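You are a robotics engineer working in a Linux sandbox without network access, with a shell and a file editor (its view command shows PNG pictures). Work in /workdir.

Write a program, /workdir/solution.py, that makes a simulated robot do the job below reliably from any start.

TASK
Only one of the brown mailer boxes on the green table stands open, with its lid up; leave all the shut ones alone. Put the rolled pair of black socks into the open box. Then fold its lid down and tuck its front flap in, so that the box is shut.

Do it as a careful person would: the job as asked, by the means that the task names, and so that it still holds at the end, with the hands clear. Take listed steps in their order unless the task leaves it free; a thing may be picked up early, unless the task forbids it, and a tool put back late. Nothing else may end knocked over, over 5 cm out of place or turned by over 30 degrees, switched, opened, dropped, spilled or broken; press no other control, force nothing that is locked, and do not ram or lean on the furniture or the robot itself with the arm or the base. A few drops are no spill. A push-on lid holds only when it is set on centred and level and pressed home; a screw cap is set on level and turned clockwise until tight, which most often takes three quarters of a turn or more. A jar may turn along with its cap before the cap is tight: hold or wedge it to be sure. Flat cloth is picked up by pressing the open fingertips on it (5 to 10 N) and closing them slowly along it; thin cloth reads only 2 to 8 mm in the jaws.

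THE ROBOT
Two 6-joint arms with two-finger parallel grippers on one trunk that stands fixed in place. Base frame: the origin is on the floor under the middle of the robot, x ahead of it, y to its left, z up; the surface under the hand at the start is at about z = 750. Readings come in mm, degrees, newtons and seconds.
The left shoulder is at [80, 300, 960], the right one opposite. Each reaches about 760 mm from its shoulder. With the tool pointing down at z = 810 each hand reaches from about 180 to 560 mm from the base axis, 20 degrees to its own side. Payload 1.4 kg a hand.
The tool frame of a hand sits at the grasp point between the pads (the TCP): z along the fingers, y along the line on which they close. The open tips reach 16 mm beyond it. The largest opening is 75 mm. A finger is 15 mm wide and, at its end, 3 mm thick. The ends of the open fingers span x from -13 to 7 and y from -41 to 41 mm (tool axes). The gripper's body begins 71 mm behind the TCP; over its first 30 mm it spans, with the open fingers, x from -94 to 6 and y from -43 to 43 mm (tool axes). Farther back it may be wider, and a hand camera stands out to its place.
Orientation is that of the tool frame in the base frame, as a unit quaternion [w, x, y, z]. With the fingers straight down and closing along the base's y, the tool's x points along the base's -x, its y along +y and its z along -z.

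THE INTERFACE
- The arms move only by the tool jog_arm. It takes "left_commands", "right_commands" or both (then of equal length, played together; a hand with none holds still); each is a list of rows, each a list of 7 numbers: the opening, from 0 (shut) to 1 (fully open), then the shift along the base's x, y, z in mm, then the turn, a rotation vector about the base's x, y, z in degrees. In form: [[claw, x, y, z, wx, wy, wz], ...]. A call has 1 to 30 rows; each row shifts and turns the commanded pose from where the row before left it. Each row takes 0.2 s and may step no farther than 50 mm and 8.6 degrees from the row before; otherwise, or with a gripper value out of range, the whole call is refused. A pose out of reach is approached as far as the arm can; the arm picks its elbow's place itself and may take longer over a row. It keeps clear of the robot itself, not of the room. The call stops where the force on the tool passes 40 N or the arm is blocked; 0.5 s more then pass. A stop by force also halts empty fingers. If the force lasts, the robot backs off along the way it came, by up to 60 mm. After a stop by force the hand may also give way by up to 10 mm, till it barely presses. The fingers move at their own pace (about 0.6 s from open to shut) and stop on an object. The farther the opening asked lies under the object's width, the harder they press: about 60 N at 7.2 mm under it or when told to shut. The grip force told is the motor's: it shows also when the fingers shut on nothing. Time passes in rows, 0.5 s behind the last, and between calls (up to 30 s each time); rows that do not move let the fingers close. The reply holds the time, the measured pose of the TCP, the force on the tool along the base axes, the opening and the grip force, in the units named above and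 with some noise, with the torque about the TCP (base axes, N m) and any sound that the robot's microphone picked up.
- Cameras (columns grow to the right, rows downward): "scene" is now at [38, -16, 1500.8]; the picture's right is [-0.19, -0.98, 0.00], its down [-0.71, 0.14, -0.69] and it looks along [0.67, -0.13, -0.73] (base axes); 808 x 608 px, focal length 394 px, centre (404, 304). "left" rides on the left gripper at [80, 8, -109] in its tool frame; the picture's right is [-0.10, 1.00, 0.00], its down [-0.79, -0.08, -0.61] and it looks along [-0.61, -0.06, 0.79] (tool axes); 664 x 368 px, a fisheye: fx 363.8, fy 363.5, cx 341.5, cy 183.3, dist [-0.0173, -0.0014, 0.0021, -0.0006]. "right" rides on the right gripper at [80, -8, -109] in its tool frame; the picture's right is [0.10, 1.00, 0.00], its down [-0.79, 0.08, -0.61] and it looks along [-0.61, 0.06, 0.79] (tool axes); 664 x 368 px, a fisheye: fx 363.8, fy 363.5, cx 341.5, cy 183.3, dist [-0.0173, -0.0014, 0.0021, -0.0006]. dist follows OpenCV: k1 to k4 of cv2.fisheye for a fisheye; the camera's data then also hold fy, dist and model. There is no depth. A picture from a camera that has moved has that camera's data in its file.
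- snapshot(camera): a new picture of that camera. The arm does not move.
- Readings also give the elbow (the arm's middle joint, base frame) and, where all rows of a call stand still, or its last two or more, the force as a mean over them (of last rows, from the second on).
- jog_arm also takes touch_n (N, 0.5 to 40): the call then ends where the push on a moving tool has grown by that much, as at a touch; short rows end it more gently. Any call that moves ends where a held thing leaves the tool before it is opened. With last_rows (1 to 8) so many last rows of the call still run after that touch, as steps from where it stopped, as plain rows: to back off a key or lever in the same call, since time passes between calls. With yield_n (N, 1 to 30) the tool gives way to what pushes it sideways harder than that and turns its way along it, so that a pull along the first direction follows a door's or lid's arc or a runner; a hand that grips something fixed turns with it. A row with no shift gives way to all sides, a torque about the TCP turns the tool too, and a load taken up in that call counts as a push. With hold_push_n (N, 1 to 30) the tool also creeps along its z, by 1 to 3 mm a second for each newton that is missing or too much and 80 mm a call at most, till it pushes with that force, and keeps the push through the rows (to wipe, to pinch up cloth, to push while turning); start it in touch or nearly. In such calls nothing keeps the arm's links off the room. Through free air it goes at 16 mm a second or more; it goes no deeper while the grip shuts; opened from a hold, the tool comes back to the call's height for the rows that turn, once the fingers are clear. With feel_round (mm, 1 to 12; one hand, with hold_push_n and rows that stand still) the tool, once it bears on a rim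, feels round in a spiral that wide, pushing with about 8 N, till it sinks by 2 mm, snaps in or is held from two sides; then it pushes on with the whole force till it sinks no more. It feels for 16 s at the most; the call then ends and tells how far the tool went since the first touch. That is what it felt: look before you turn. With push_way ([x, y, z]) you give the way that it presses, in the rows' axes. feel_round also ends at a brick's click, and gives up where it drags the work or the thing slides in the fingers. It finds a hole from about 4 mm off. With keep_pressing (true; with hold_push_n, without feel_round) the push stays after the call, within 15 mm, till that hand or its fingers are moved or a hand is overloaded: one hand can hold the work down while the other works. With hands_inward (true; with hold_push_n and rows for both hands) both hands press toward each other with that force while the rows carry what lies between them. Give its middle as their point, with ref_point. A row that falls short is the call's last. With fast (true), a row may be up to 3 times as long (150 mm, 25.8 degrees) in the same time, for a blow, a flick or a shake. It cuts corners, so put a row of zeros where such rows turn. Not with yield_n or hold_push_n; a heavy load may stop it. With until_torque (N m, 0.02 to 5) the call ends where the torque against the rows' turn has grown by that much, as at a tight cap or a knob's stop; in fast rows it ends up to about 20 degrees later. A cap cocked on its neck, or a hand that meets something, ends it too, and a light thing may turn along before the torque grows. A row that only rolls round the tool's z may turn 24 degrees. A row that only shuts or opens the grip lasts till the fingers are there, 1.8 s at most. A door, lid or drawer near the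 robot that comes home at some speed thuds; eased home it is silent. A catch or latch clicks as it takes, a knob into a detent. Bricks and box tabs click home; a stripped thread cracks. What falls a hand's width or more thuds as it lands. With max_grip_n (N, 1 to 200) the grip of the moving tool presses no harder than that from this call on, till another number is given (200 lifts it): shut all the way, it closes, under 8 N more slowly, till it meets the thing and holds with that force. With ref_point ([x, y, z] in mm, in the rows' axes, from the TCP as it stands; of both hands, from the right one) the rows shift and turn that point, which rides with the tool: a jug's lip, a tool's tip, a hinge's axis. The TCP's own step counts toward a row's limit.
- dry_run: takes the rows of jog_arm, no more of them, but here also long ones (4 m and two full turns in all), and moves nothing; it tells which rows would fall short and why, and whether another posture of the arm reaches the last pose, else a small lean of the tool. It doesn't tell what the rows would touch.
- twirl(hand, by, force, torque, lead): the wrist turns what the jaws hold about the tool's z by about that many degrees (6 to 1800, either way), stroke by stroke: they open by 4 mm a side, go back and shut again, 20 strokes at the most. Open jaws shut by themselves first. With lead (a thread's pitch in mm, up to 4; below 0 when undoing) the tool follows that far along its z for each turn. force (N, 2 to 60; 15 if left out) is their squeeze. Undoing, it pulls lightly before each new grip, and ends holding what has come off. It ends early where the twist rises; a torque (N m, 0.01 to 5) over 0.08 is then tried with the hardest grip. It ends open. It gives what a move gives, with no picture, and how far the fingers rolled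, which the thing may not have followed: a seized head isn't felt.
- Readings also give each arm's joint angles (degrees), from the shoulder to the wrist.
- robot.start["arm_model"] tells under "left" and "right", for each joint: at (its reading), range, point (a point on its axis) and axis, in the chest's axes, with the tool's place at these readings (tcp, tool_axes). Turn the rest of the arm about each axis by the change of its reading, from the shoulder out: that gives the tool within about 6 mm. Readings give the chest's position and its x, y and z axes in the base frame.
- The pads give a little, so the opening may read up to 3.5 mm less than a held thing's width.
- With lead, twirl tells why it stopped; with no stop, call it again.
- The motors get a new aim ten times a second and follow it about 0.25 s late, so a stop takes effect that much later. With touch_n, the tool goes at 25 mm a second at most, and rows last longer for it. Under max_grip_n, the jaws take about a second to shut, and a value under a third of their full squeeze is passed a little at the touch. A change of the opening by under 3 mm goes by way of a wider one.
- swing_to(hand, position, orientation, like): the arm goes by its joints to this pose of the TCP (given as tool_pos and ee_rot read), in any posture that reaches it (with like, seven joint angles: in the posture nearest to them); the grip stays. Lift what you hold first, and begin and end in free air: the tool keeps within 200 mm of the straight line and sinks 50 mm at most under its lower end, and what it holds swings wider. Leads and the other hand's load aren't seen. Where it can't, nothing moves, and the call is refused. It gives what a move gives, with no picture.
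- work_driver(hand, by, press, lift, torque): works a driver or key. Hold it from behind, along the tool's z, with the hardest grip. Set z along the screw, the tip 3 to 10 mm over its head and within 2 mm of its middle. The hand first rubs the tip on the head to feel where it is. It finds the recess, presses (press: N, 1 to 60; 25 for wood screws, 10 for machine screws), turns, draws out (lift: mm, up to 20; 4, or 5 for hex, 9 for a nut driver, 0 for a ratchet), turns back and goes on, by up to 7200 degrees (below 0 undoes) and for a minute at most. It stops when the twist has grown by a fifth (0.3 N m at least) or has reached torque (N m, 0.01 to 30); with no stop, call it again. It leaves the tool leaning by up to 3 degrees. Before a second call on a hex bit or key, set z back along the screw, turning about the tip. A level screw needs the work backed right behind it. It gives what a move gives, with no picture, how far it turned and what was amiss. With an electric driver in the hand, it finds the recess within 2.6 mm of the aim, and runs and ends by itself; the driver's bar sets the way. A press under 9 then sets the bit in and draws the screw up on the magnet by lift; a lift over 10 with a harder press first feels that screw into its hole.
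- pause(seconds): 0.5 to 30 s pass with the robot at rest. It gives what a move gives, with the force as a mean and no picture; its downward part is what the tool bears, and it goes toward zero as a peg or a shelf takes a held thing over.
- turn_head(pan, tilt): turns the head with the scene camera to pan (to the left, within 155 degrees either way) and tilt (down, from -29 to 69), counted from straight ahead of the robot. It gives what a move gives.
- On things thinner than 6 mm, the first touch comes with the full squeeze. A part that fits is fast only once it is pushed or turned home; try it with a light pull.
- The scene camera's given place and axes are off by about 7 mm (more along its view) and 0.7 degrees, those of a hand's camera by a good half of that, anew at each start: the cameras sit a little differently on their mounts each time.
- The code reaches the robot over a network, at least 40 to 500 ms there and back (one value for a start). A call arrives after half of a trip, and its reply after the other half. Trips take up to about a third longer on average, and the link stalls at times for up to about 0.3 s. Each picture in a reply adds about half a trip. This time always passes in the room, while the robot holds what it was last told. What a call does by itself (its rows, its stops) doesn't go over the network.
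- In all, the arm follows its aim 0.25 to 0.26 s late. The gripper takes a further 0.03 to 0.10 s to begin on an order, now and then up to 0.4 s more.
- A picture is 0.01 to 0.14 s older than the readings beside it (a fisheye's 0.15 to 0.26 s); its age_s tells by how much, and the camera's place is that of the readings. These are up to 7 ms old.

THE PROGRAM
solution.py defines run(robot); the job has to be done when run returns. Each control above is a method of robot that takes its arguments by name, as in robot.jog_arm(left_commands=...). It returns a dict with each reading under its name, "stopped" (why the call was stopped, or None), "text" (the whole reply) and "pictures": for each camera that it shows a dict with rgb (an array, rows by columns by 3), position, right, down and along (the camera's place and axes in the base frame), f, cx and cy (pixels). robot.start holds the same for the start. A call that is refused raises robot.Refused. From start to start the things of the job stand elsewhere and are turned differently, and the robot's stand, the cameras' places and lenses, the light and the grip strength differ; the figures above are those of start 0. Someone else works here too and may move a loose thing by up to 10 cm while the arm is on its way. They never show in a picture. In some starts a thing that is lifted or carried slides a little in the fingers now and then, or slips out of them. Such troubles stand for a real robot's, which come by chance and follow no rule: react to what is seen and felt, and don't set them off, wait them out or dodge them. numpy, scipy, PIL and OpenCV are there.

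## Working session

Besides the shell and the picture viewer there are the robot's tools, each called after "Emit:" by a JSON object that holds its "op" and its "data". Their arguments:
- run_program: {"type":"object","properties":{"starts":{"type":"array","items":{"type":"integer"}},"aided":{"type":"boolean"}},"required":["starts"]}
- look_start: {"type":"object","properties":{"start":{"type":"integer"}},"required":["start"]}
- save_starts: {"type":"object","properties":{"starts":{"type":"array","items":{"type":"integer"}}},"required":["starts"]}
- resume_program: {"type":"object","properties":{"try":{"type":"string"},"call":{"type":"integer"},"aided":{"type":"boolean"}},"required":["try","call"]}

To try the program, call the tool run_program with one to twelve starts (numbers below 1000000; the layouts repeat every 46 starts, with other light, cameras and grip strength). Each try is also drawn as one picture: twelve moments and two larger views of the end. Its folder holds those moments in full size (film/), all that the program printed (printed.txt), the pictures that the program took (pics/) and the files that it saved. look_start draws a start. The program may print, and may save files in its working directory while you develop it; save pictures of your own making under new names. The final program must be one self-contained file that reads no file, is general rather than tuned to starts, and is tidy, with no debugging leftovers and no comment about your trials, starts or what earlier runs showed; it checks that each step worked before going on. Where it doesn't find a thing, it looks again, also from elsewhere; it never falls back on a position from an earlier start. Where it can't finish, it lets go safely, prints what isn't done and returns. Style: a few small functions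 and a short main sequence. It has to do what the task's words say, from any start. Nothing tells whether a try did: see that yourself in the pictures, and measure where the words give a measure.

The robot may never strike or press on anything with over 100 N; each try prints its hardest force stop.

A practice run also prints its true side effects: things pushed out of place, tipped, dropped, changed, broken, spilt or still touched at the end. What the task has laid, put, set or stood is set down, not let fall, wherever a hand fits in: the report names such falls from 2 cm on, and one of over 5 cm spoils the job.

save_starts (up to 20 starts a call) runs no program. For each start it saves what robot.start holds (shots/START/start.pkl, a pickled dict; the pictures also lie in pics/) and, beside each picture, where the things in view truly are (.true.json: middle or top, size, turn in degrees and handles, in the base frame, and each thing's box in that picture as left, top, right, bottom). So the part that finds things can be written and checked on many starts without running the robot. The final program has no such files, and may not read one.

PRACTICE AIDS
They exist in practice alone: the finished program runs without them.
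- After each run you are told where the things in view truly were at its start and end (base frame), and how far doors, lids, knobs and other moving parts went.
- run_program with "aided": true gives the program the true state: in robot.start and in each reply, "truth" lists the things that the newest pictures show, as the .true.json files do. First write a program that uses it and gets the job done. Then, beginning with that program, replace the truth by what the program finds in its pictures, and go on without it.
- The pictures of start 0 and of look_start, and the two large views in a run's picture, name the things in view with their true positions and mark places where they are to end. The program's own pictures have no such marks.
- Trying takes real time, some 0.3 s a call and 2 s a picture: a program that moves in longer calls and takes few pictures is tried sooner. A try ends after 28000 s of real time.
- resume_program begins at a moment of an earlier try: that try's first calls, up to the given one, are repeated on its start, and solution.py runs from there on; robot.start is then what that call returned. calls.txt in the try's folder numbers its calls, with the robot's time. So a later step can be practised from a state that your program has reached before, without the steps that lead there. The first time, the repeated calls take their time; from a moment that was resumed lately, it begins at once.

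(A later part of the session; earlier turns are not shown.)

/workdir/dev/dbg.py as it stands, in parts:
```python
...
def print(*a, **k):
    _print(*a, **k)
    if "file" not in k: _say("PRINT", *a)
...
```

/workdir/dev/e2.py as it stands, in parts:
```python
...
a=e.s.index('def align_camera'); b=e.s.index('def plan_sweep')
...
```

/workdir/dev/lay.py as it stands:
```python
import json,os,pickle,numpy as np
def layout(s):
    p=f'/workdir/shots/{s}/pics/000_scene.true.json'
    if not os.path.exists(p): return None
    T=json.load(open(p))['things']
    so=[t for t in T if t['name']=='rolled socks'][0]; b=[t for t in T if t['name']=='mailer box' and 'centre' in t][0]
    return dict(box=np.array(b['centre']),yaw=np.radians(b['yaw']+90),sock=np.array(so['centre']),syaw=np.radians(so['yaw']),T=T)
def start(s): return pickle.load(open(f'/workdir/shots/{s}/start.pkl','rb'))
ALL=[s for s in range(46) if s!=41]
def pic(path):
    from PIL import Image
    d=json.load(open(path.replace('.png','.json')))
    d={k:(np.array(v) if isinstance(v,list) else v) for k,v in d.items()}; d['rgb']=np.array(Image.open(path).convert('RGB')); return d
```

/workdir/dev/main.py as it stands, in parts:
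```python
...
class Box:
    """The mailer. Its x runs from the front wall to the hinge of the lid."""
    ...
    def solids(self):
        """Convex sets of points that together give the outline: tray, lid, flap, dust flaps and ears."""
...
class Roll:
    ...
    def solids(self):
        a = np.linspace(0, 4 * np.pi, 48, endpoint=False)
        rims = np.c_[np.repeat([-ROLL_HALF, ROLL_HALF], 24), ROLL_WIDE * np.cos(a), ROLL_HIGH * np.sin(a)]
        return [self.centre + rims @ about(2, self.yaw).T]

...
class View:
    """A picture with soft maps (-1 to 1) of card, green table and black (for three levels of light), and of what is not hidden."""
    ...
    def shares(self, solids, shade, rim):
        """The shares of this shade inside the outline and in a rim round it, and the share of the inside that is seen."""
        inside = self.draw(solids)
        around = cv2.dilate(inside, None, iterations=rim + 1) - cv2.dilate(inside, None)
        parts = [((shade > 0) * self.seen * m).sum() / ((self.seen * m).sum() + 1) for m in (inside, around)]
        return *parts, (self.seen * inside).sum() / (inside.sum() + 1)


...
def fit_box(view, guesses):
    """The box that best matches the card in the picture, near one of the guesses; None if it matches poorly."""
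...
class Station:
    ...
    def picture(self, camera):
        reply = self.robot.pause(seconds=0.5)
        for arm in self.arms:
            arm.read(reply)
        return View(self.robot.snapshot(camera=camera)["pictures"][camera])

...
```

Emit:
{"op": "run_program", "data": {"starts": [3052,3053,3054,3056,3057,3058,3059,3061,3062,3063,3065,3066]}}

```text
start 3052: the program ran to its end; ended at 158 s after 66 calls; force stops 0; side effects: none; picture: runs/033_start3052/film.png
truly, at the start (base frame, mm): rolled socks middle [681.0, 122.0, 780.0], turned 85.0 degrees; mailer box top [550.0, -182.0, 753.0], turned -135.0 degrees; mailer box lid middle [638.0, -271.0, 979.0], turned to 79.9 degrees (shut 0.0, open 112.0); front flap middle [612.0, -244.0, 1166.0], turned to 90.0 degrees (shut 0.0, open 90.0); dust flap middle [497.0, -366.0, 971.0], turned to 0.0 degrees (shut 0.0, open 60.0); bagged grey top middle [274.0, -544.0, 783.0], turned -136.0 degrees; bagged light blue top middle [252.0, -566.0, 798.0], turned -133.0 degrees; bagged black top middle [299.0, -559.0, 764.0], turned -137.0 degrees; mailer box middle [551.0, -183.0, 792.0], turned -135.0 degrees; bagged rainbow top middle [264.0, -634.0, 815.0], turned -138.0 degrees
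truly, at the end (base frame, mm): rolled socks middle [486.0, -206.0, 778.0]; mailer box lid middle [551.0, -183.0, 832.0], turned to -0.0 degrees (shut 0.0, open 112.0); front flap middle [446.0, -78.0, 793.0], turned to 0.1 degrees (shut 0.0, open 90.0); bagged light blue top middle [252.0, -566.0, 798.0], turned -133.0 degrees; bagged grey top middle [274.0, -544.0, 783.0], turned -136.0 degrees; bagged black top middle [299.0, -559.0, 764.0], turned -137.0 degrees; bagged rainbow top middle [264.0, -634.0, 815.0], turned -138.0 degrees; dust flap middle [434.0, -303.0, 798.0], turned to 0.9 degrees (shut 0.0, open 60.0); bagged orange sweatshirt middle [464.0, -718.0, 775.0], turned -138.0 degrees; bagged yellow top middle [440.0, -759.0, 797.0], turned -147.0 degrees; mailer box middle [551.0, -183.0, 792.0], turned -135.0 degrees
truly, parts that move: mailer box lid turns from 0 (shut) to 112 (open) degrees: 79.9 at the start, -0 to 79.9 on the way, -0 at the end; front flap turns from 0 (shut) to 90 (open) degrees: 90 at the start, 0.1 to 90 on the way, 0.1 at the end; dust flap turns from 0 (shut) to 60 (open) degrees: 0 at the start, 0 to 0.9 on the way, 0.9 at the end; dust flap turns from 0 (shut) to 60 (open) degrees: 0 at the start, 0 to 0.1 on the way, 0.1 at the end; dust flap turns from 0 (shut) to 60 (open) degrees: 0 at the start, 0 to 0.2 on the way, 0.2 at the end; front flap turns from 0 (shut) to 90 (open) degrees: 90 at the start, 90 to 90 on the way, 90 at the end; front flap turns from 0 (shut) to 90 (open) degrees: 0 at the start, 0 to 0 on the way, 0 at the end; front flap turns from 0 (shut) to 90 (open) degrees: 90 at the start, 90 to 90 on the way, 90 at the end
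The socks are in the box and the box is shut.

start 3053: the program ran to its end; ended at 181 s after 73 calls; force stops 0; side effects: none; picture: runs/033_start3053/film.png
truly, at the start (base frame, mm): rolled socks middle [326.0, 131.0, 780.0], turned -26.0 degrees; mailer box top [621.0, -13.0, 753.0], turned -46.0 degrees; mailer box lid middle [711.0, 74.0, 979.0], turned to 79.9 degrees (shut 0.0, open 112.0); front flap middle [684.0, 48.0, 1166.0], turned to 90.0 degrees (shut 0.0, open 90.0); bagged navy top middle [488.0, 455.0, 782.0], turned -43.0 degrees; dust flap middle [571.0, 172.0, 971.0], turned to 0.0 degrees (shut 0.0, open 60.0); bagged checked shirt middle [517.0, 504.0, 763.0], turned -44.0 degrees; mailer box middle [622.0, -12.0, 792.0], turned -46.0 degrees; front flap middle [663.0, 649.0, 877.0], turned to 0.0 degrees (shut 0.0, open 90.0); front flap middle [661.0, 643.0, 961.0], turned to 0.0 degrees (shut 0.0, open 90.0); front flap middle [664.0, 647.0, 793.0], turned to 0.0 degrees (shut 0.0, open 90.0)
truly, at the end (base frame, mm): rolled socks middle [560.0, -29.0, 780.0]; mailer box lid middle [635.0, -10.0, 832.0], turned to -0.0 degrees (shut 0.0, open 112.0); front flap middle [528.0, -114.0, 793.0], turned to 0.1 degrees (shut 0.0, open 90.0); bagged navy top middle [488.0, 455.0, 782.0], turned -43.0 degrees; bagged checked shirt middle [517.0, 504.0, 763.0], turned -44.0 degrees
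truly, parts that move: mailer box lid turns from 0 (shut) to 112 (open) degrees: 79.9 at the start, -0 to 79.9 on the way, -0 at the end; front flap turns from 0 (shut) to 90 (open) degrees: 90 at the start, 90 to 90 on the way, 90 at the end; dust flap turns from 0 (shut) to 60 (open) degrees: 0 at the start, 0 to 1 on the way, 1 at the end; front flap turns from 0 (shut) to 90 (open) degrees: 0 at the start, 0 to 0 on the way, 0 at the end; front flap turns from 0 (shut) to 90 (open) degrees: 0 at the start, 0 to 0 on the way, 0 at the end; front flap turns from 0 (shut) to 90 (open) degrees: 0 at the start, 0 to 0 on the way, 0 at the end; front flap turns from 0 (shut) to 90 (open) degrees: 0 at the start, 0 to 0 on the way, 0 at the end; front flap turns from 0 (shut) to 90 (open) degrees: 90 at the start, -0 to 90 on the way, 0.1 at the end
The socks are in the box and the box is shut.

start 3054: the program ran to its end; ended at 153 s after 69 calls; force stops 0; side effects: none; picture: runs/033_start3054/film.png
truly, at the start (base frame, mm): rolled socks middle [773.0, 302.0, 780.0], turned -28.0 degrees; mailer box top [587.0, -78.0, 753.0], turned -135.0 degrees; mailer box lid middle [675.0, -166.0, 979.0], turned to 79.9 degrees (shut 0.0, open 112.0); front flap middle [649.0, -140.0, 1166.0], turned to 90.0 degrees (shut 0.0, open 90.0); bagged grey top middle [345.0, -473.0, 783.0], turned -136.0 degrees; bagged light blue top middle [323.0, -495.0, 798.0], turned -133.0 degrees; bagged black top middle [370.0, -488.0, 764.0], turned -137.0 degrees; dust flap middle [534.0, -261.0, 971.0], turned to 0.0 degrees (shut 0.0, open 60.0); bagged rainbow top middle [335.0, -563.0, 815.0], turned -138.0 degrees; mailer box middle [588.0, -78.0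, 792.0], turned -135.0 degrees; bagged orange sweatshirt middle [534.0, -647.0, 775.0], turned -138.0 degrees; bagged yellow top middle [510.0, -688.0, 797.0], turned -147.0 degrees
truly, at the end (base frame, mm): rolled socks middle [610.0, -33.0, 780.0]; mailer box lid middle [589.0, -79.0, 832.0], turned to -0.0 degrees (shut 0.0, open 112.0); front flap middle [484.0, 26.0, 793.0], turned to 0.1 degrees (shut 0.0, open 90.0); bagged light blue top middle [323.0, -495.0, 798.0], turned -133.0 degrees; bagged grey top middle [345.0, -473.0, 783.0], turned -136.0 degrees; bagged rainbow top middle [335.0, -563.0, 815.0], turned -138.0 degrees; bagged black top middle [370.0, -488.0, 764.0], turned -137.0 degrees; dust flap middle [471.0, -199.0, 798.0], turned to 0.9 degrees (shut 0.0, open 60.0); bagged yellow top middle [510.0, -688.0, 797.0], turned -147.0 degrees; bagged orange sweatshirt middle [534.0, -647.0, 775.0], turned -138.0 degrees
truly, parts that move: mailer box lid turns from 0 (shut) to 112 (open) degrees: 79.9 at the start, -0 to 79.9 on the way, -0 at the end; front flap turns from 0 (shut) to 90 (open) degrees: 90 at the start, 0.1 to 90 on the way, 0.1 at the end; dust flap turns from 0 (shut) to 60 (open) degrees: 0 at the start, 0 to 0.9 on the way, 0.9 at the end; dust flap turns from 0 (shut) to 60 (open) degrees: 0 at the start, 0 to 0.2 on the way, 0.2 at the end; dust flap turns from 0 (shut) to 60 (open) degrees: 0 at the start, 0 to 0.3 on the way, 0.3 at the end; front flap turns from 0 (shut) to 90 (open) degrees: 90 at the start, 90 to 90 on the way, 90 at the end; front flap turns from 0 (shut) to 90 (open) degrees: 0 at the start, 0 to 0 on the way, 0 at the end; front flap turns from 0 (shut) to 90 (open) degrees: 90 at the start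, 90 to 90 on the way, 90 at the end
The socks are in the box and the box is shut.

start 3056: the program ran to its end; ended at 167 s after 72 calls; force stops 0; side effects: none; picture: runs/033_start3056/film.png
truly, at the start (base frame, mm): rolled socks middle [585.0, 198.0, 780.0], turned -14.0 degrees; mailer box top [501.0, -62.0, 753.0], turned -135.0 degrees; mailer box lid middle [589.0, -151.0, 979.0], turned to 79.9 degrees (shut 0.0, open 112.0); front flap middle [563.0, -124.0, 1166.0], turned to 90.0 degrees (shut 0.0, open 90.0); dust flap middle [448.0, -246.0, 971.0], turned to 0.0 degrees (shut 0.0, open 60.0); bagged grey top middle [310.0, -509.0, 783.0], turned -136.0 degrees; bagged light blue top middle [288.0, -530.0, 798.0], turned -133.0 degrees; bagged black top middle [334.0, -524.0, 764.0], turned -137.0 degrees; bagged rainbow top middle [300.0, -599.0, 815.0], turned -138.0 degrees; mailer box middle [501.0, -63.0, 792.0], turned -135.0 degrees; dust flap middle [684.0, -9.0, 971.0], turned to 0.0 degrees (shut 0.0, open 60.0); bagged orange sweatshirt middle [499.0, -683.0, 775.0], turned -138.0 degrees
truly, at the end (base frame, mm): rolled socks middle [536.0, -87.0, 777.0]; mailer box lid middle [502.0, -64.0, 832.0], turned to -0.0 degrees (shut 0.0, open 112.0); front flap middle [397.0, 42.0, 793.0], turned to 0.1 degrees (shut 0.0, open 90.0); bagged light blue top middle [288.0, -530.0, 798.0], turned -133.0 degrees; bagged grey top middle [310.0, -509.0, 783.0], turned -136.0 degrees; bagged rainbow top middle [300.0, -599.0, 815.0], turned -138.0 degrees; bagged black top middle [334.0, -524.0, 764.0], turned -137.0 degrees; dust flap middle [385.0, -184.0, 798.0], turned to 0.8 degrees (shut 0.0, open 60.0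); bagged yellow top middle [475.0, -724.0, 797.0], turned -147.0 degrees; bagged orange sweatshirt middle [499.0, -683.0, 775.0], turned -138.0 degrees
truly, parts that move: mailer box lid turns from 0 (shut) to 112 (open) degrees: 79.9 at the start, -0 to 79.9 on the way, -0 at the end; front flap turns from 0 (shut) to 90 (open) degrees: 90 at the start, -0 to 90 on the way, 0.1 at the end; dust flap turns from 0 (shut) to 60 (open) degrees: 0 at the start, 0 to 0.3 on the way, 0.3 at the end; dust flap turns from 0 (shut) to 60 (open) degrees: 0 at the start, 0 to 0.1 on the way, 0.1 at the end; dust flap turns from 0 (shut) to 60 (open) degrees: 0 at the start, 0 to 0.8 on the way, 0.8 at the end; front flap turns from 0 (shut) to 90 (open) degrees: 90 at the start, 90 to 90 on the way, 90 at the end; front flap turns from 0 (shut) to 90 (open) degrees: 0 at the start, 0 to 0 on the way, 0 at the end; front flap turns from 0 (shut) to 90 (open) degrees: 90 at the start, 90 to 90 on the way, 90 at the end
The socks are in the box and the box is shut.

start 3057: the program ran to its end; ended at 143 s after 67 calls; force stops 0; side effects: none; picture: runs/033_start3057/film.png
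truly, at the start (base frame, mm): rolled socks middle [653.0, 198.0, 780.0], turned 125.0 degrees; mailer box top [484.0, -46.0, 753.0], turned -135.0 degrees; mailer box lid middle [573.0, -134.0, 979.0], turned to 79.9 degrees (shut 0.0, open 112.0); front flap middle [546.0, -108.0, 1166.0], turned to 90.0 degrees (shut 0.0, open 90.0); dust flap middle [431.0, -229.0, 971.0], turned to 0.0 degrees (shut 0.0, open 60.0); bagged grey top middle [310.0, -509.0, 783.0], turned -136.0 degrees; bagged light blue top middle [288.0, -530.0, 798.0], turned -133.0 degrees; bagged black top middle [334.0, -524.0, 764.0], turned -137.0 degrees; bagged rainbow top middle [300.0, -599.0, 815.0], turned -138.0 degrees; mailer box middle [485.0, -47.0, 792.0], turned -135.0 degrees; dust flap middle [668.0, 7.0, 971.0], turned to 0.0 degrees (shut 0.0, open 60.0); bagged orange sweatshirt middle [499.0, -683.0, 775.0], turned -138.0 degrees
truly, at the end (base frame, mm): rolled socks middle [485.0, -63.0, 777.0]; mailer box lid middle [486.0, -47.0, 832.0], turned to -0.0 degrees (shut 0.0, open 112.0); front flap middle [381.0, 58.0, 793.0], turned to 0.1 degrees (shut 0.0, open 90.0); bagged light blue top middle [288.0, -530.0, 798.0], turned -133.0 degrees; bagged grey top middle [310.0, -509.0, 783.0], turned -136.0 degrees; bagged rainbow top middle [300.0, -599.0, 815.0], turned -138.0 degrees; bagged black top middle [334.0, -524.0, 764.0], turned -137.0 degrees; dust flap middle [369.0, -167.0, 798.0], turned to 0.8 degrees (shut 0.0, open 60.0); bagged yellow top middle [475.0, -724.0, 797.0], turned -147.0 degrees; bagged orange sweatshirt middle [499.0, -683.0, 775.0], turned -138.0 degrees
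truly, parts that move: mailer box lid turns from 0 (shut) to 112 (open) degrees: 79.9 at the start, -0 to 79.9 on the way, -0 at the end; front flap turns from 0 (shut) to 90 (open) degrees: 90 at the start, -0 to 90 on the way, 0.1 at the end; dust flap turns from 0 (shut) to 60 (open) degrees: 0 at the start, 0 to 0.1 on the way, 0.1 at the end; dust flap turns from 0 (shut) to 60 (open) degrees: 0 at the start, 0 to 0 on the way, 0 at the end; dust flap turns from 0 (shut) to 60 (open) degrees: 0 at the start, 0 to 0.8 on the way, 0.8 at the end; dust flap turns from 0 (shut) to 60 (open) degrees: 0 at the start, 0 to 0.1 on the way, 0.1 at the end; dust flap turns from 0 (shut) to 60 (open) degrees: 0.2 at the start, 0.2 to 0.8 on the way, 0.8 at the end; dust flap turns from 0 (shut) to 60 (open) degrees: 0.2 at the start, 0.2 to 0.8 on the way, 0.8 at the end
The socks are in the box and the box is shut.

start 3058: the program ran to its end; ended at 24 s after 16 calls; force stops 0; side effects: none; picture: runs/033_start3058/film.png
truly, at the start (base frame, mm): rolled socks middle [713.0, 151.0, 780.0], turned -112.0 degrees; mailer box top [540.0, -154.0, 753.0], turned -139.0 degrees; mailer box lid middle [623.0, -248.0, 979.0], turned to 79.9 degrees (shut 0.0, open 112.0); front flap middle [598.0, -220.0, 1166.0], turned to 90.0 degrees (shut 0.0, open 90.0); dust flap middle [476.0, -334.0, 971.0], turned to 0.0 degrees (shut 0.0, open 60.0); mailer box middle [541.0, -155.0, 792.0], turned -139.0 degrees; bagged grey top middle [274.0, -544.0, 783.0], turned -136.0 degrees; dust flap middle [727.0, -113.0, 971.0], turned to 0.0 degrees (shut 0.0, open 60.0); bagged black top middle [299.0, -559.0, 764.0], turned -137.0 degrees; bagged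 light blue top middle [252.0, -566.0, 798.0], turned -133.0 degrees; bagged rainbow top middle [264.0, -634.0, 815.0], turned -138.0 degrees
truly, at the end (base frame, mm): rolled socks middle [713.0, 151.0, 780.0], turned -112.0 degrees; mailer box top [540.0, -154.0, 753.0], turned -139.0 degrees; mailer box lid middle [623.0, -248.0, 979.0], turned to 79.9 degrees (shut 0.0, open 112.0); front flap middle [598.0, -220.0, 1166.0], turned to 90.0 degrees (shut 0.0, open 90.0); bagged light blue top middle [252.0, -566.0, 798.0], turned -133.0 degrees; bagged grey top middle [274.0, -544.0, 783.0], turned -136.0 degrees; dust flap middle [476.0, -334.0, 971.0], turned to 0.0 degrees (shut 0.0, open 60.0); bagged rainbow top middle [264.0, -634.0, 815.0], turned -138.0 degrees; bagged black top middle [299.0, -559.0, 764.0], turned -137.0 degrees; bagged orange sweatshirt middle [464.0, -718.0, 775.0], turned -138.0 degrees; bagged yellow top middle [440.0, -759.0, 797.0], turned -147.0 degrees
truly, parts that move: mailer box lid turns from 0 (shut) to 112 (open) degrees: 79.9 at the start, 79.9 to 79.9 on the way, 79.9 at the end; front flap turns from 0 (shut) to 90 (open) degrees: 90 at the start, 90 to 90 on the way, 90 at the end; dust flap turns from 0 (shut) to 60 (open) degrees: 0 at the start, 0 to 0 on the way, 0 at the end; dust flap turns from 0 (shut) to 60 (open) degrees: 0 at the start, 0 to 0 on the way, 0 at the end; dust flap turns from 0 (shut) to 60 (open) degrees: 0 at the start, 0 to 0 on the way, 0 at the end
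find_box: the box does not show where and how it should
find_box: the box does not show where and how it should
find_box: the box does not show where and how it should
Not done: find box, stow socks, make room, fold lid, tuck flap

start 3059: the program ran to its end; ended at 183 s after 75 calls; force stops 0; side effects: none; picture: runs/033_start3059/film.png
truly, at the start (base frame, mm): rolled socks middle [372.0, 161.0, 780.0], turned -109.0 degrees; mailer box top [581.0, -42.0, 753.0], turned -45.0 degrees; mailer box lid middle [669.0, 47.0, 979.0], turned to 79.9 degrees (shut 0.0, open 112.0); front flap middle [642.0, 20.0, 1166.0], turned to 90.0 degrees (shut 0.0, open 90.0); bagged navy top middle [488.0, 455.0, 782.0], turned -43.0 degrees; dust flap middle [528.0, 142.0, 971.0], turned to 0.0 degrees (shut 0.0, open 60.0); bagged checked shirt middle [517.0, 504.0, 763.0], turned -44.0 degrees; mailer box middle [581.0, -41.0, 792.0], turned -45.0 degrees; dust flap middle [764.0, -95.0, 971.0], turned to 0.0 degrees (shut 0.0, open 60.0); front flap middle [663.0, 649.0, 877.0], turned to 0.0 degrees (shut 0.0, open 90.0); front flap middle [661.0, 643.0, 961.0], turned to 0.0 degrees (shut 0.0, open 90.0); front flap middle [664.0, 647.0, 793.0], turned to 0.0 degrees (shut 0.0, open 90.0)
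truly, at the end (base frame, mm): rolled socks middle [613.0, -25.0, 777.0]; mailer box lid middle [586.0, -40.0, 832.0], turned to -0.0 degrees (shut 0.0, open 112.0); front flap middle [481.0, -146.0, 793.0], turned to 0.1 degrees (shut 0.0, open 90.0); bagged navy top middle [488.0, 455.0, 782.0], turned -43.0 degrees; bagged checked shirt middle [517.0, 504.0, 763.0], turned -44.0 degrees; dust flap middle [468.0, 79.0, 798.0], turned to 1.0 degrees (shut 0.0, open 60.0)
truly, parts that move: mailer box lid turns from 0 (shut) to 112 (open) degrees: 79.9 at the start, -0 to 79.9 on the way, -0 at the end; front flap turns from 0 (shut) to 90 (open) degrees: 90 at the start, 90 to 90 on the way, 90 at the end; dust flap turns from 0 (shut) to 60 (open) degrees: 0 at the start, 0 to 0.3 on the way, 0.3 at the end; dust flap turns from 0 (shut) to 60 (open) degrees: 0 at the start, 0 to 0 on the way, 0 at the end; front flap turns from 0 (shut) to 90 (open) degrees: 0 at the start, 0 to 0 on the way, 0 at the end; front flap turns from 0 (shut) to 90 (open) degrees: 0 at the start, 0 to 0 on the way, 0 at the end; front flap turns from 0 (shut) to 90 (open) degrees: 0 at the start, 0 to 0 on the way, 0 at the end; front flap turns from 0 (shut) to 90 (open) degrees: 0 at the start, 0 to 0 on the way, 0 at the end
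The socks are in the box and the box is shut.

start 3061: the program ran to its end; ended at 142 s after 66 calls; force stops 0; side effects: none; picture: runs/033_start3061/film.png
truly, at the start (base frame, mm): rolled socks middle [643.0, 291.0, 780.0], turned -34.0 degrees; mailer box top [588.0, -79.0, 753.0], turned -135.0 degrees; mailer box lid middle [677.0, -168.0, 979.0], turned to 79.9 degrees (shut 0.0, open 112.0); front flap middle [650.0, -141.0, 1166.0], turned to 90.0 degrees (shut 0.0, open 90.0); bagged grey top middle [345.0, -473.0, 783.0], turned -136.0 degrees; bagged light blue top middle [323.0, -495.0, 798.0], turned -133.0 degrees; bagged black top middle [370.0, -488.0, 764.0], turned -137.0 degrees; dust flap middle [535.0, -263.0, 971.0], turned to 0.0 degrees (shut 0.0, open 60.0); bagged rainbow top middle [335.0, -563.0, 815.0], turned -138.0 degrees; mailer box middle [589.0, -80.0, 792.0], turned -135.0 degrees; bagged orange sweatshirt middle [534.0, -647.0, 775.0], turned -138.0 degrees; bagged yellow top middle [510.0, -688.0, 797.0], turned -147.0 degrees
truly, at the end (base frame, mm): rolled socks middle [604.0, -28.0, 778.0]; mailer box lid middle [591.0, -81.0, 832.0], turned to -0.0 degrees (shut 0.0, open 112.0); front flap middle [486.0, 25.0, 793.0], turned to 0.1 degrees (shut 0.0, open 90.0); bagged light blue top middle [323.0, -495.0, 798.0], turned -133.0 degrees; bagged grey top middle [345.0, -473.0, 783.0], turned -136.0 degrees; bagged rainbow top middle [335.0, -563.0, 815.0], turned -138.0 degrees; bagged black top middle [370.0, -488.0, 764.0], turned -137.0 degrees; dust flap middle [474.0, -201.0, 798.0], turned to 0.8 degrees (shut 0.0, open 60.0); bagged yellow top middle [510.0, -688.0, 797.0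], turned -147.0 degrees; bagged orange sweatshirt middle [534.0, -647.0, 775.0], turned -138.0 degrees
truly, parts that move: mailer box lid turns from 0 (shut) to 112 (open) degrees: 79.9 at the start, -0 to 79.9 on the way, -0 at the end; front flap turns from 0 (shut) to 90 (open) degrees: 90 at the start, 0.1 to 90 on the way, 0.1 at the end; dust flap turns from 0 (shut) to 60 (open) degrees: 0 at the start, 0 to 0.8 on the way, 0.8 at the end; dust flap turns from 0 (shut) to 60 (open) degrees: 0 at the start, 0 to 0.3 on the way, 0.3 at the end; dust flap turns from 0 (shut) to 60 (open) degrees: 0 at the start, 0 to 0.2 on the way, 0.2 at the end; front flap turns from 0 (shut) to 90 (open) degrees: 90 at the start, 90 to 90 on the way, 90 at the end; front flap turns from 0 (shut) to 90 (open) degrees: 0 at the start, 0 to 0 on the way, 0 at the end; dust flap turns from 0 (shut) to 60 (open) degrees: 0.3 at the start, 0.3 to 0.3 on the way, 0.3 at the end
The socks are in the box and the box is shut.

start 3062: the program ran to its end; ended at 171 s after 78 calls; force stops 0; side effects: none; picture: runs/033_start3062/film.png
truly, at the start (base frame, mm): rolled socks middle [771.0, 261.0, 780.0], turned 37.0 degrees; mailer box top [538.0, -100.0, 753.0], turned -135.0 degrees; mailer box lid middle [626.0, -188.0, 979.0], turned to 79.9 degrees (shut 0.0, open 112.0); front flap middle [600.0, -162.0, 1166.0], turned to 90.0 degrees (shut 0.0, open 90.0); dust flap middle [485.0, -283.0, 971.0], turned to 0.0 degrees (shut 0.0, open 60.0); bagged grey top middle [274.0, -473.0, 783.0], turned -136.0 degrees; bagged light blue top middle [252.0, -495.0, 798.0], turned -133.0 degrees; bagged black top middle [299.0, -488.0, 764.0], turned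 -137.0 degrees; bagged rainbow top middle [264.0, -563.0, 815.0], turned -138.0 degrees; mailer box middle [539.0, -100.0, 792.0], turned -135.0 degrees; bagged orange sweatshirt middle [464.0, -647.0, 775.0], turned -138.0 degrees; bagged yellow top middle [440.0, -688.0, 797.0], turned -147.0 degrees
truly, at the end (base frame, mm): rolled socks middle [555.0, -86.0, 779.0]; mailer box lid middle [539.0, -101.0, 832.0], turned to -0.0 degrees (shut 0.0, open 112.0); front flap middle [434.0, 4.0, 793.0], turned to 0.1 degrees (shut 0.0, open 90.0); bagged light blue top middle [252.0, -495.0, 798.0], turned -133.0 degrees; bagged grey top middle [274.0, -473.0, 783.0], turned -136.0 degrees; bagged rainbow top middle [264.0, -563.0, 815.0], turned -138.0 degrees; bagged black top middle [299.0, -488.0, 764.0], turned -137.0 degrees; dust flap middle [422.0, -221.0, 798.0], turned to 1.0 degrees (shut 0.0, open 60.0); bagged yellow top middle [440.0, -688.0, 797.0], turned -147.0 degrees; bagged orange sweatshirt middle [464.0, -647.0, 775.0], turned -138.0 degrees
truly, parts that move: mailer box lid turns from 0 (shut) to 112 (open) degrees: 79.9 at the start, -0 to 79.9 on the way, -0 at the end; front flap turns from 0 (shut) to 90 (open) degrees: 90 at the start, 0.1 to 90 on the way, 0.1 at the end; dust flap turns from 0 (shut) to 60 (open) degrees: 0 at the start, 0 to 1 on the way, 1 at the end; dust flap turns from 0 (shut) to 60 (open) degrees: 0 at the start, 0 to 0.1 on the way, 0.1 at the end; dust flap turns from 0 (shut) to 60 (open) degrees: 0 at the start, 0 to 0.3 on the way, 0.3 at the end; front flap turns from 0 (shut) to 90 (open) degrees: 90 at the start, 90 to 90 on the way, 90 at the end; front flap turns from 0 (shut) to 90 (open) degrees: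 0 at the start, 0 to 0 on the way, 0 at the end; front flap turns from 0 (shut) to 90 (open) degrees: 0 at the start, 0 to 0 on the way, 0 at the end
The socks are in the box and the box is shut.

start 3063: the program ran to its end; ended at 80 s after 41 calls; force stops 0; side effects: none; picture: runs/033_start3063/film.png
truly, at the start (base frame, mm): rolled socks middle [786.0, 267.0, 780.0], turned -108.0 degrees; mailer box top [537.0, -41.0, 753.0], turned -132.0 degrees; mailer box lid middle [631.0, -124.0, 979.0], turned to 79.9 degrees (shut 0.0, open 112.0); front flap middle [603.0, -99.0, 1166.0], turned to 90.0 degrees (shut 0.0, open 90.0); dust flap middle [496.0, -227.0, 971.0], turned to 0.0 degrees (shut 0.0, open 60.0); bagged grey top middle [380.0, -509.0, 783.0], turned -136.0 degrees; bagged light blue top middle [359.0, -530.0, 798.0], turned -133.0 degrees; bagged black top middle [405.0, -524.0, 764.0], turned -137.0 degrees; bagged rainbow top middle [370.0, -599.0, 815.0], turned -138.0 degrees; mailer box middle [538.0, -42.0, 792.0], turned -132.0 degrees; dust flap middle [717.0, 23.0, 971.0], turned to 0.0 degrees (shut 0.0, open 60.0); bagged orange sweatshirt middle [570.0, -683.0, 775.0], turned -138.0 degrees
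truly, at the end (base frame, mm): rolled socks middle [866.0, 226.0, 780.0], turned -113.0 degrees; mailer box top [537.0, -41.0, 753.0], turned -132.0 degrees; mailer box lid middle [631.0, -124.0, 979.0], turned to 79.9 degrees (shut 0.0, open 112.0); front flap middle [603.0, -99.0, 1166.0], turned to 90.0 degrees (shut 0.0, open 90.0); bagged light blue top middle [359.0, -530.0, 798.0], turned -133.0 degrees; bagged grey top middle [380.0, -509.0, 783.0], turned -136.0 degrees; bagged rainbow top middle [370.0, -599.0, 815.0], turned -138.0 degrees; bagged black top middle [405.0, -524.0, 764.0], turned -137.0 degrees; dust flap middle [496.0, -227.0, 971.0], turned to 0.0 degrees (shut 0.0, open 60.0)
truly, parts that move: mailer box lid turns from 0 (shut) to 112 (open) degrees: 79.9 at the start, 79.9 to 79.9 on the way, 79.9 at the end; front flap turns from 0 (shut) to 90 (open) degrees: 90 at the start, 90 to 90 on the way, 90 at the end; dust flap turns from 0 (shut) to 60 (open) degrees: 0 at the start, 0 to 0 on the way, 0 at the end; dust flap turns from 0 (shut) to 60 (open) degrees: 0 at the start, 0 to 0 on the way, 0 at the end; dust flap turns from 0 (shut) to 60 (open) degrees: 0 at the start, 0 to 0 on the way, 0 at the end
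stow_socks: no hand can take the socks to the box
stow_socks: no hand can take the socks to the box
stow_socks: no hand can take the socks to the box
stow_socks: no hand can take the socks to the box
stow_socks: no hand can take the socks to the box
stow_socks: no hand can take the socks to the box
Not done: stow socks, make room, fold lid, tuck flap

start 3065: the program ran to its end; ended at 186 s after 80 calls; force stops 0; side effects: none; picture: runs/033_start3065/film.png
truly, at the start (base frame, mm): rolled socks middle [396.0, 211.0, 780.0], turned 151.0 degrees; mailer box top [583.0, -39.0, 753.0], turned -45.0 degrees; mailer box lid middle [672.0, 49.0, 979.0], turned to 79.9 degrees (shut 0.0, open 112.0); front flap middle [645.0, 23.0, 1166.0], turned to 90.0 degrees (shut 0.0, open 90.0); bagged navy top middle [488.0, 455.0, 782.0], turned -43.0 degrees; dust flap middle [530.0, 145.0, 971.0], turned to 0.0 degrees (shut 0.0, open 60.0); bagged checked shirt middle [517.0, 504.0, 763.0], turned -44.0 degrees; mailer box middle [584.0, -38.0, 792.0], turned -45.0 degrees; dust flap middle [767.0, -92.0, 971.0], turned to 0.0 degrees (shut 0.0, open 60.0); front flap middle [663.0, 649.0, 877.0], turned to 0.0 degrees (shut 0.0, open 90.0); front flap middle [661.0, 643.0, 961.0], turned to 0.0 degrees (shut 0.0, open 90.0); front flap middle [664.0, 647.0, 793.0], turned to 0.0 degrees (shut 0.0, open 90.0)
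truly, at the end (base frame, mm): rolled socks middle [561.0, -15.0, 780.0]; mailer box lid middle [596.0, -34.0, 832.0], turned to -0.0 degrees (shut 0.0, open 112.0); front flap middle [492.0, -140.0, 793.0], turned to 0.1 degrees (shut 0.0, open 90.0); bagged navy top middle [488.0, 455.0, 782.0], turned -43.0 degrees; bagged checked shirt middle [517.0, 504.0, 763.0], turned -44.0 degrees
truly, parts that move: mailer box lid turns from 0 (shut) to 112 (open) degrees: 79.9 at the start, -0 to 79.9 on the way, -0 at the end; front flap turns from 0 (shut) to 90 (open) degrees: 90 at the start, 90 to 90 on the way, 90 at the end; dust flap turns from 0 (shut) to 60 (open) degrees: 0 at the start, 0 to 0.2 on the way, 0.2 at the end; dust flap turns from 0 (shut) to 60 (open) degrees: 0 at the start, 0 to 0.2 on the way, 0.2 at the end; front flap turns from 0 (shut) to 90 (open) degrees: 0 at the start, 0 to 0 on the way, 0 at the end; front flap turns from 0 (shut) to 90 (open) degrees: 0 at the start, 0 to 0 on the way, 0 at the end; front flap turns from 0 (shut) to 90 (open) degrees: 0 at the start, 0 to 0 on the way, 0 at the end; front flap turns from 0 (shut) to 90 (open) degrees: 0 at the start, 0 to 0 on the way, 0 at the end
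The socks are in the box and the box is shut.

start 3066: the program ran to its end; ended at 156 s after 66 calls; force stops 0; side effects: none; picture: runs/033_start3066/film.png
truly, at the start (base frame, mm): rolled socks middle [653.0, 194.0, 780.0], turned -134.0 degrees; mailer box top [599.0, -161.0, 753.0], turned -135.0 degrees; mailer box lid middle [687.0, -249.0, 979.0], turned to 79.9 degrees (shut 0.0, open 112.0); front flap middle [661.0, -222.0, 1166.0], turned to 90.0 degrees (shut 0.0, open 90.0); dust flap middle [546.0, -344.0, 971.0], turned to 0.0 degrees (shut 0.0, open 60.0); bagged grey top middle [345.0, -544.0, 783.0], turned -136.0 degrees; bagged light blue top middle [323.0, -566.0, 798.0], turned -133.0 degrees; bagged black top middle [370.0, -559.0, 764.0], turned -137.0 degrees; mailer box middle [600.0, -161.0, 792.0], turned -135.0 degrees; bagged rainbow top middle [335.0, -634.0, 815.0], turned -138.0 degrees
truly, at the end (base frame, mm): rolled socks middle [621.0, -134.0, 778.0]; mailer box lid middle [601.0, -162.0, 832.0], turned to -0.0 degrees (shut 0.0, open 112.0); front flap middle [496.0, -56.0, 793.0], turned to 0.1 degrees (shut 0.0, open 90.0); bagged light blue top middle [323.0, -566.0, 798.0], turned -133.0 degrees; bagged grey top middle [345.0, -544.0, 783.0], turned -136.0 degrees; bagged rainbow top middle [335.0, -634.0, 815.0], turned -138.0 degrees; bagged black top middle [370.0, -559.0, 764.0], turned -137.0 degrees; dust flap middle [484.0, -281.0, 798.0], turned to 0.9 degrees (shut 0.0, open 60.0)
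truly, parts that move: mailer box lid turns from 0 (shut) to 112 (open) degrees: 79.9 at the start, -0 to 79.9 on the way, -0 at the end; front flap turns from 0 (shut) to 90 (open) degrees: 90 at the start, 0.1 to 90 on the way, 0.1 at the end; dust flap turns from 0 (shut) to 60 (open) degrees: 0 at the start, 0 to 0.9 on the way, 0.9 at the end; dust flap turns from 0 (shut) to 60 (open) degrees: 0 at the start, 0 to 0 on the way, 0 at the end; dust flap turns from 0 (shut) to 60 (open) degrees: 0 at the start, 0 to 0.2 on the way, 0.2 at the end; front flap turns from 0 (shut) to 90 (open) degrees: 90 at the start, 90 to 90 on the way, 90 at the end; front flap turns from 0 (shut) to 90 (open) degrees: 0 at the start, 0 to 0 on the way, 0 at the end; dust flap turns from 0 (shut) to 60 (open) degrees: 0.1 at the start, 0.1 to 0.2 on the way, 0.2 at the end
The socks are in the box and the box is shut.
```

```bash
cd /workdir/dev
ls ../runs/033_start3058/pics | grep png | tr '\n' ' '; cat > t51.py <<'E'
import sys
from snaps import *
run='../runs/033_start3058'
box=Box(540,-154,np.radians(-49))
F=sorted(glob.glob(run+'/pics/*scene.png'))[1:3]
ims=[]
for f in F:
    v=View(pic(f)); b=fit_box(v,[box]); print(f[-13:],b,100*np.array(v.shares(box.solids(),v.card,5)))
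    ims.append(np.vstack([cv2.resize(x,None,fx=0.75,fy=0.75) for x in (v.picture['rgb'][:,:,::-1],np.dstack([(v.card+1)*127]*3).astype(np.uint8))]))
cv2.imwrite('/workdir/pics/a.png',np.hstack(ims))
E
python t51.py
```

```text
000_left.png 000_right.png 000_scene.png 002_scene.png 005_scene.png 014_scene.png 016_scene.png 018_scene.png 002_scene.png None [ 68.7  26.3 100. ]
005_scene.png None [ 72.3  27.2 100. ]
```

View /workdir/pics/a.png

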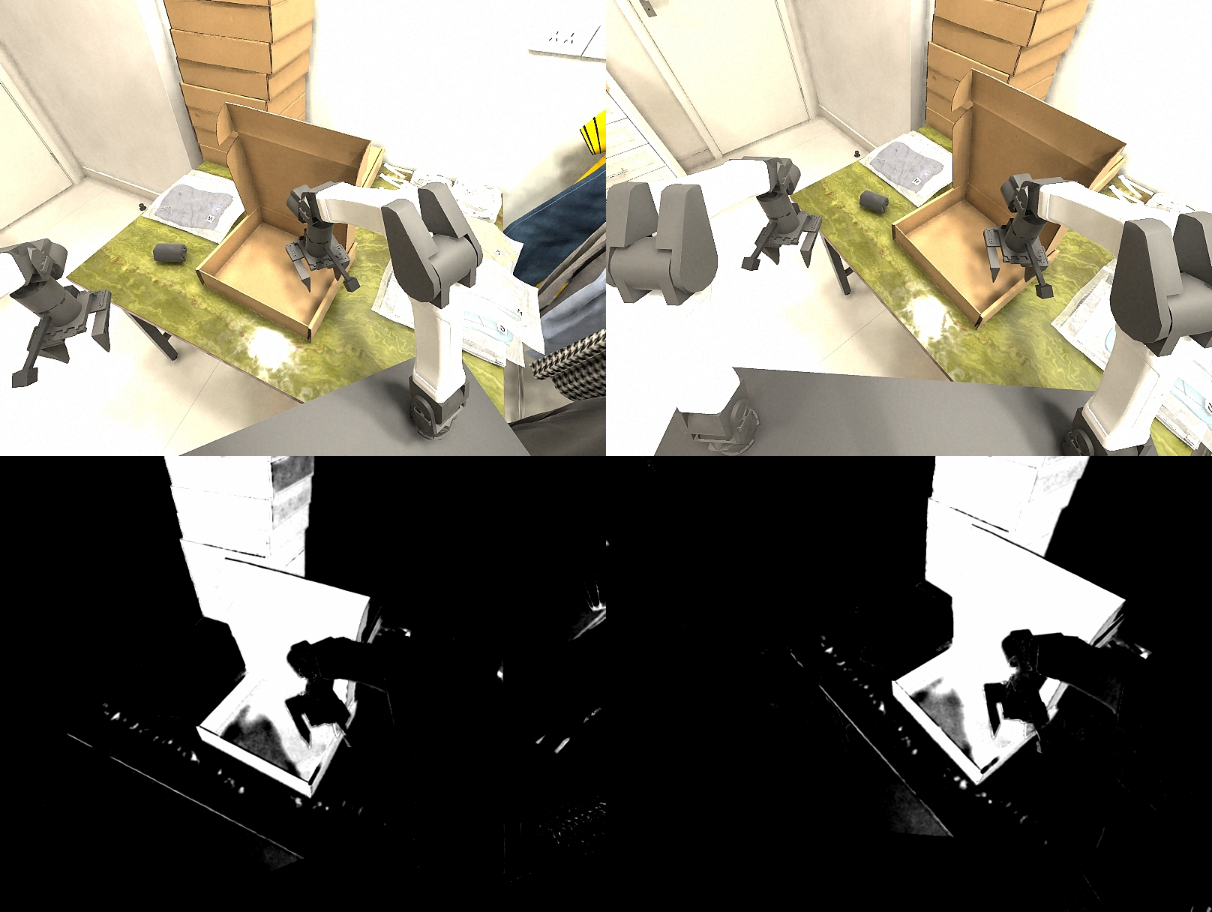

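Emit:
{"op": "save_starts", "data": {"starts": [3058,5001,5002,5003,5004,5005,5006,5007,5008,5010,5011,5012,5013,5014,5015,5016,5017,5018,5019,5020]}}

```text
shots/3058: start.pkl, pics/000_scene.true.json, pics/000_right.true.json, pics/000_left.true.json
shots/5001: start.pkl, pics/000_scene.true.json, pics/000_right.true.json, pics/000_left.true.json
shots/5002: start.pkl, pics/000_scene.true.json, pics/000_right.true.json, pics/000_left.true.json
shots/5003: start.pkl, pics/000_scene.true.json, pics/000_right.true.json, pics/000_left.true.json
shots/5004: start.pkl, pics/000_scene.true.json, pics/000_right.true.json, pics/000_left.true.json
shots/5005: start.pkl, pics/000_scene.true.json, pics/000_right.true.json, pics/000_left.true.json
shots/5006: start.pkl, pics/000_scene.true.json, pics/000_right.true.json, pics/000_left.true.json
shots/5007: start.pkl, pics/000_scene.true.json, pics/000_right.true.json, pics/000_left.true.json
shots/5008: start.pkl, pics/000_scene.true.json, pics/000_right.true.json, pics/000_left.true.json
shots/5010: start.pkl, pics/000_scene.true.json, pics/000_right.true.json, pics/000_left.true.json
shots/5011: start.pkl, pics/000_scene.true.json, pics/000_right.true.json, pics/000_left.true.json
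shots/5012: start.pkl, pics/000_scene.true.json, pics/000_right.true.json, pics/000_left.true.json
shots/5013: start.pkl, pics/000_scene.true.json, pics/000_right.true.json, pics/000_left.true.json
shots/5014: start.pkl, pics/000_scene.true.json, pics/000_right.true.json, pics/000_left.true.json
shots/5015: start.pkl, pics/000_scene.true.json, pics/000_right.true.json, pics/000_left.true.json
shots/5016: start.pkl, pics/000_scene.true.json, pics/000_right.true.json, pics/000_left.true.json
shots/5017: start.pkl, pics/000_scene.true.json, pics/000_right.true.json, pics/000_left.true.json
shots/5018: start.pkl, pics/000_scene.true.json, pics/000_right.true.json, pics/000_left.true.json
shots/5019: start.pkl, pics/000_scene.true.json, pics/000_right.true.json, pics/000_left.true.json
shots/5020: start.pkl, pics/000_scene.true.json, pics/000_right.true.json, pics/000_left.true.json
```

```bash
cd /workdir/dev; cat lay.py; df -h /workdir | tail -1; cat > t52.py <<'E'
from snaps import *
import os
rows=[]
for d in sorted(glob.glob('../runs/0*'))+glob.glob('../shots/*'):
    f=d+'/pics/000_scene.png'
    if not os.path.exists(f): continue
    n=int(re.findall(r'\d+',d.split('start')[-1].split('/')[-1])[0])
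    im=cv2.imread(f); l=cv2.imread(d+'/pics/000_left.png')
    if l is None: continue
    rows.append((round(im.mean()),round(100*(im.max(2)>=250).mean()),round(l.mean()),n))
R=sorted({r[3]:r for r in rows}.values()); print(len(R)); print(R[:8]); print(R[-14:]); print(np.percentile([r[0] for r in R],[10,50,90]))
R=sorted(R,key=lambda r:r[2]); print(R[:5],R[-8:])
im=cv2.imread('../runs/033_start3058/pics/005_scene.png')[:,:,::-1]
for x,y in ((450,340),(470,370),(500,330),(490,290),(340,300),(390,380),(420,400),(300,380),(200,80),(330,450),(580,60),(560,440)): print((x,y),im[y-2:y+3,x-2:x+3].mean((0,1)))
E
python t52.py
```

```text
import json,os,pickle,numpy as np
def layout(s):
    p=f'/workdir/shots/{s}/pics/000_scene.true.json'
    if not os.path.exists(p): return None
    T=json.load(open(p))['things']
    so=[t for t in T if t['name']=='rolled socks'][0]; b=[t for t in T if t['name']=='mailer box' and 'centre' in t][0]
    return dict(box=np.array(b['centre']),yaw=np.radians(b['yaw']+90),sock=np.array(so['centre']),syaw=np.radians(so['yaw']),T=T)
def start(s): return pickle.load(open(f'/workdir/shots/{s}/start.pkl','rb'))
ALL=[s for s in range(46) if s!=41]
def pic(path):
    from PIL import Image
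    d=json.load(open(path.replace('.png','.json')))
    d={k:(np.array(v) if isinstance(v,list) else v) for k,v in d.items()}; d['rgb']=np.array(Image.open(path).convert('RGB')); return d
/dev/vda        252G  3.9G   78G   5% /
123
[(89, 0, 82, 5014), (98, 0, 91, 23), (99, 0, 77, 1001), (99, 0, 93, 5003), (100, 0, 93, 3053), (101, 0, 85, 5006), (101, 0, 96, 119), (101, 0, 97, 2027)]
[(135, 2, 105, 88), (135, 3, 98, 4), (136, 1, 124, 5018), (137, 8, 94, 11), (139, 1, 108, 54), (139, 1, 108, 2032), (139, 15, 84, 3), (141, 6, 109, 3056), (143, 2, 104, 3066), (145, 13, 112, 21), (147, 8, 116, 1036), (149, 19, 80, 5020), (151, 16, 102, 51), (187, 41, 84, 3058)]
[107.2 117.  135. ]
[(117, 0, 69, 10), (115, 1, 76, 2), (99, 0, 77, 1001), (105, 0, 77, 1018), (109, 0, 77, 58)] [(133, 1, 114, 39), (130, 1, 115, 52), (147, 8, 116, 1036), (135, 0, 118, 2024), (126, 0, 119, 64), (127, 0, 119, 9), (129, 1, 122, 3065), (136, 1, 124, 5018)]
(450, 340) [253.8 225.8 152.4]
(470, 370) [253.7 226.6 154.2]
(500, 330) [150.  116.   74.9]
(490, 290) [182.1 140.8  92.9]
(340, 300) [209.5 198.1 111.9]
(390, 380) [158.6 151.7  82.2]
(420, 400) [254.  253.8 236.9]
(300, 380) [236.7 222.  194.1]
(200, 80) [254.  254.2 228.8]
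(330, 450) [241.  226.6 198. ]
(580, 60) [221.4 176.  118.9]
(560, 440) [175.3 168.4 106.8]
```

Emit:
{"op": "save_starts", "data": {"starts": [5021,5022,5023,5024,5025,5026,5027,5028,5029,5030,5031,5032,5033,5034,5035,5036,5037,5038,5039,5040]}}

```text
shots/5021: start.pkl, pics/000_scene.true.json, pics/000_right.true.json, pics/000_left.true.json
shots/5022: start.pkl, pics/000_scene.true.json, pics/000_right.true.json, pics/000_left.true.json
shots/5023: start.pkl, pics/000_scene.true.json, pics/000_right.true.json, pics/000_left.true.json
shots/5024: start.pkl, pics/000_scene.true.json, pics/000_right.true.json, pics/000_left.true.json
shots/5025: start.pkl, pics/000_scene.true.json, pics/000_right.true.json, pics/000_left.true.json
shots/5026: start.pkl, pics/000_scene.true.json, pics/000_right.true.json, pics/000_left.true.json
shots/5027: start.pkl, pics/000_scene.true.json, pics/000_right.true.json, pics/000_left.true.json
shots/5028: start.pkl, pics/000_scene.true.json, pics/000_right.true.json, pics/000_left.true.json
shots/5029: start.pkl, pics/000_scene.true.json, pics/000_right.true.json, pics/000_left.true.json
shots/5030: start.pkl, pics/000_scene.true.json, pics/000_right.true.json, pics/000_left.true.json
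shots/5031: start.pkl, pics/000_scene.true.json, pics/000_right.true.json, pics/000_left.true.json
shots/5032: start.pkl, pics/000_scene.true.json, pics/000_right.true.json, pics/000_left.true.json
shots/5033: start.pkl, pics/000_scene.true.json, pics/000_right.true.json, pics/000_left.true.json
shots/5034: start.pkl, pics/000_scene.true.json, pics/000_right.true.json, pics/000_left.true.json
shots/5035: start.pkl, pics/000_scene.true.json, pics/000_right.true.json, pics/000_left.true.json
shots/5036: start.pkl, pics/000_scene.true.json, pics/000_right.true.json, pics/000_left.true.json
shots/5037: start.pkl, pics/000_scene.true.json, pics/000_right.true.json, pics/000_left.true.json
shots/5038: start.pkl, pics/000_scene.true.json, pics/000_right.true.json, pics/000_left.true.json
shots/5039: start.pkl, pics/000_scene.true.json, pics/000_right.true.json, pics/000_left.true.json
shots/5040: start.pkl, pics/000_scene.true.json, pics/000_right.true.json, pics/000_left.true.json
```

Emit:
{"op": "save_starts", "data": {"starts": [5041,5042,5043,5044,5045,5046,5047,5048,5049,5050,5051,5052,5053,5054,5056,5057,5058,5059,5060,5061]}}

```text
shots/5041: start.pkl, pics/000_scene.true.json, pics/000_right.true.json, pics/000_left.true.json
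shots/5042: start.pkl, pics/000_scene.true.json, pics/000_right.true.json, pics/000_left.true.json
shots/5043: start.pkl, pics/000_scene.true.json, pics/000_right.true.json, pics/000_left.true.json
shots/5044: start.pkl, pics/000_scene.true.json, pics/000_right.true.json, pics/000_left.true.json
shots/5045: start.pkl, pics/000_scene.true.json, pics/000_right.true.json, pics/000_left.true.json
shots/5046: start.pkl, pics/000_scene.true.json, pics/000_right.true.json, pics/000_left.true.json
shots/5047: start.pkl, pics/000_scene.true.json, pics/000_right.true.json, pics/000_left.true.json
shots/5048: start.pkl, pics/000_scene.true.json, pics/000_right.true.json, pics/000_left.true.json
shots/5049: start.pkl, pics/000_scene.true.json, pics/000_right.true.json, pics/000_left.true.json
shots/5050: start.pkl, pics/000_scene.true.json, pics/000_right.true.json, pics/000_left.true.json
shots/5051: start.pkl, pics/000_scene.true.json, pics/000_right.true.json, pics/000_left.true.json
shots/5052: start.pkl, pics/000_scene.true.json, pics/000_right.true.json, pics/000_left.true.json
shots/5053: start.pkl, pics/000_scene.true.json, pics/000_right.true.json, pics/000_left.true.json
shots/5054: start.pkl, pics/000_scene.true.json, pics/000_right.true.json, pics/000_left.true.json
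shots/5056: start.pkl, pics/000_scene.true.json, pics/000_right.true.json, pics/000_left.true.json
shots/5057: start.pkl, pics/000_scene.true.json, pics/000_right.true.json, pics/000_left.true.json
shots/5058: start.pkl, pics/000_scene.true.json, pics/000_right.true.json, pics/000_left.true.json
shots/5059: start.pkl, pics/000_scene.true.json, pics/000_right.true.json, pics/000_left.true.json
shots/5060: start.pkl, pics/000_scene.true.json, pics/000_right.true.json, pics/000_left.true.json
shots/5061: start.pkl, pics/000_scene.true.json, pics/000_right.true.json, pics/000_left.true.json
```

Emit:
{"op": "save_starts", "data": {"starts": [5062,5063,5064,5065,5066,5067,5068,5069,5070,5071,5072,5073,5074,5075,5076,5077,5078,5079,5080,5081]}}

```text
shots/5062: start.pkl, pics/000_scene.true.json, pics/000_right.true.json, pics/000_left.true.json
shots/5063: start.pkl, pics/000_scene.true.json, pics/000_right.true.json, pics/000_left.true.json
shots/5064: start.pkl, pics/000_scene.true.json, pics/000_right.true.json, pics/000_left.true.json
shots/5065: start.pkl, pics/000_scene.true.json, pics/000_right.true.json, pics/000_left.true.json
shots/5066: start.pkl, pics/000_scene.true.json, pics/000_right.true.json, pics/000_left.true.json
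shots/5067: start.pkl, pics/000_scene.true.json, pics/000_right.true.json, pics/000_left.true.json
shots/5068: start.pkl, pics/000_scene.true.json, pics/000_right.true.json, pics/000_left.true.json
shots/5069: start.pkl, pics/000_scene.true.json, pics/000_right.true.json, pics/000_left.true.json
shots/5070: start.pkl, pics/000_scene.true.json, pics/000_right.true.json, pics/000_left.true.json
shots/5071: start.pkl, pics/000_scene.true.json, pics/000_right.true.json, pics/000_left.true.json
shots/5072: start.pkl, pics/000_scene.true.json, pics/000_right.true.json, pics/000_left.true.json
shots/5073: start.pkl, pics/000_scene.true.json, pics/000_right.true.json, pics/000_left.true.json
shots/5074: start.pkl, pics/000_scene.true.json, pics/000_right.true.json, pics/000_left.true.json
shots/5075: start.pkl, pics/000_scene.true.json, pics/000_right.true.json, pics/000_left.true.json
shots/5076: start.pkl, pics/000_scene.true.json, pics/000_right.true.json, pics/000_left.true.json
shots/5077: start.pkl, pics/000_scene.true.json, pics/000_right.true.json, pics/000_left.true.json
shots/5078: start.pkl, pics/000_scene.true.json, pics/000_right.true.json, pics/000_left.true.json
shots/5079: start.pkl, pics/000_scene.true.json, pics/000_right.true.json, pics/000_left.true.json
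shots/5080: start.pkl, pics/000_scene.true.json, pics/000_right.true.json, pics/000_left.true.json
shots/5081: start.pkl, pics/000_scene.true.json, pics/000_right.true.json, pics/000_left.true.json
```

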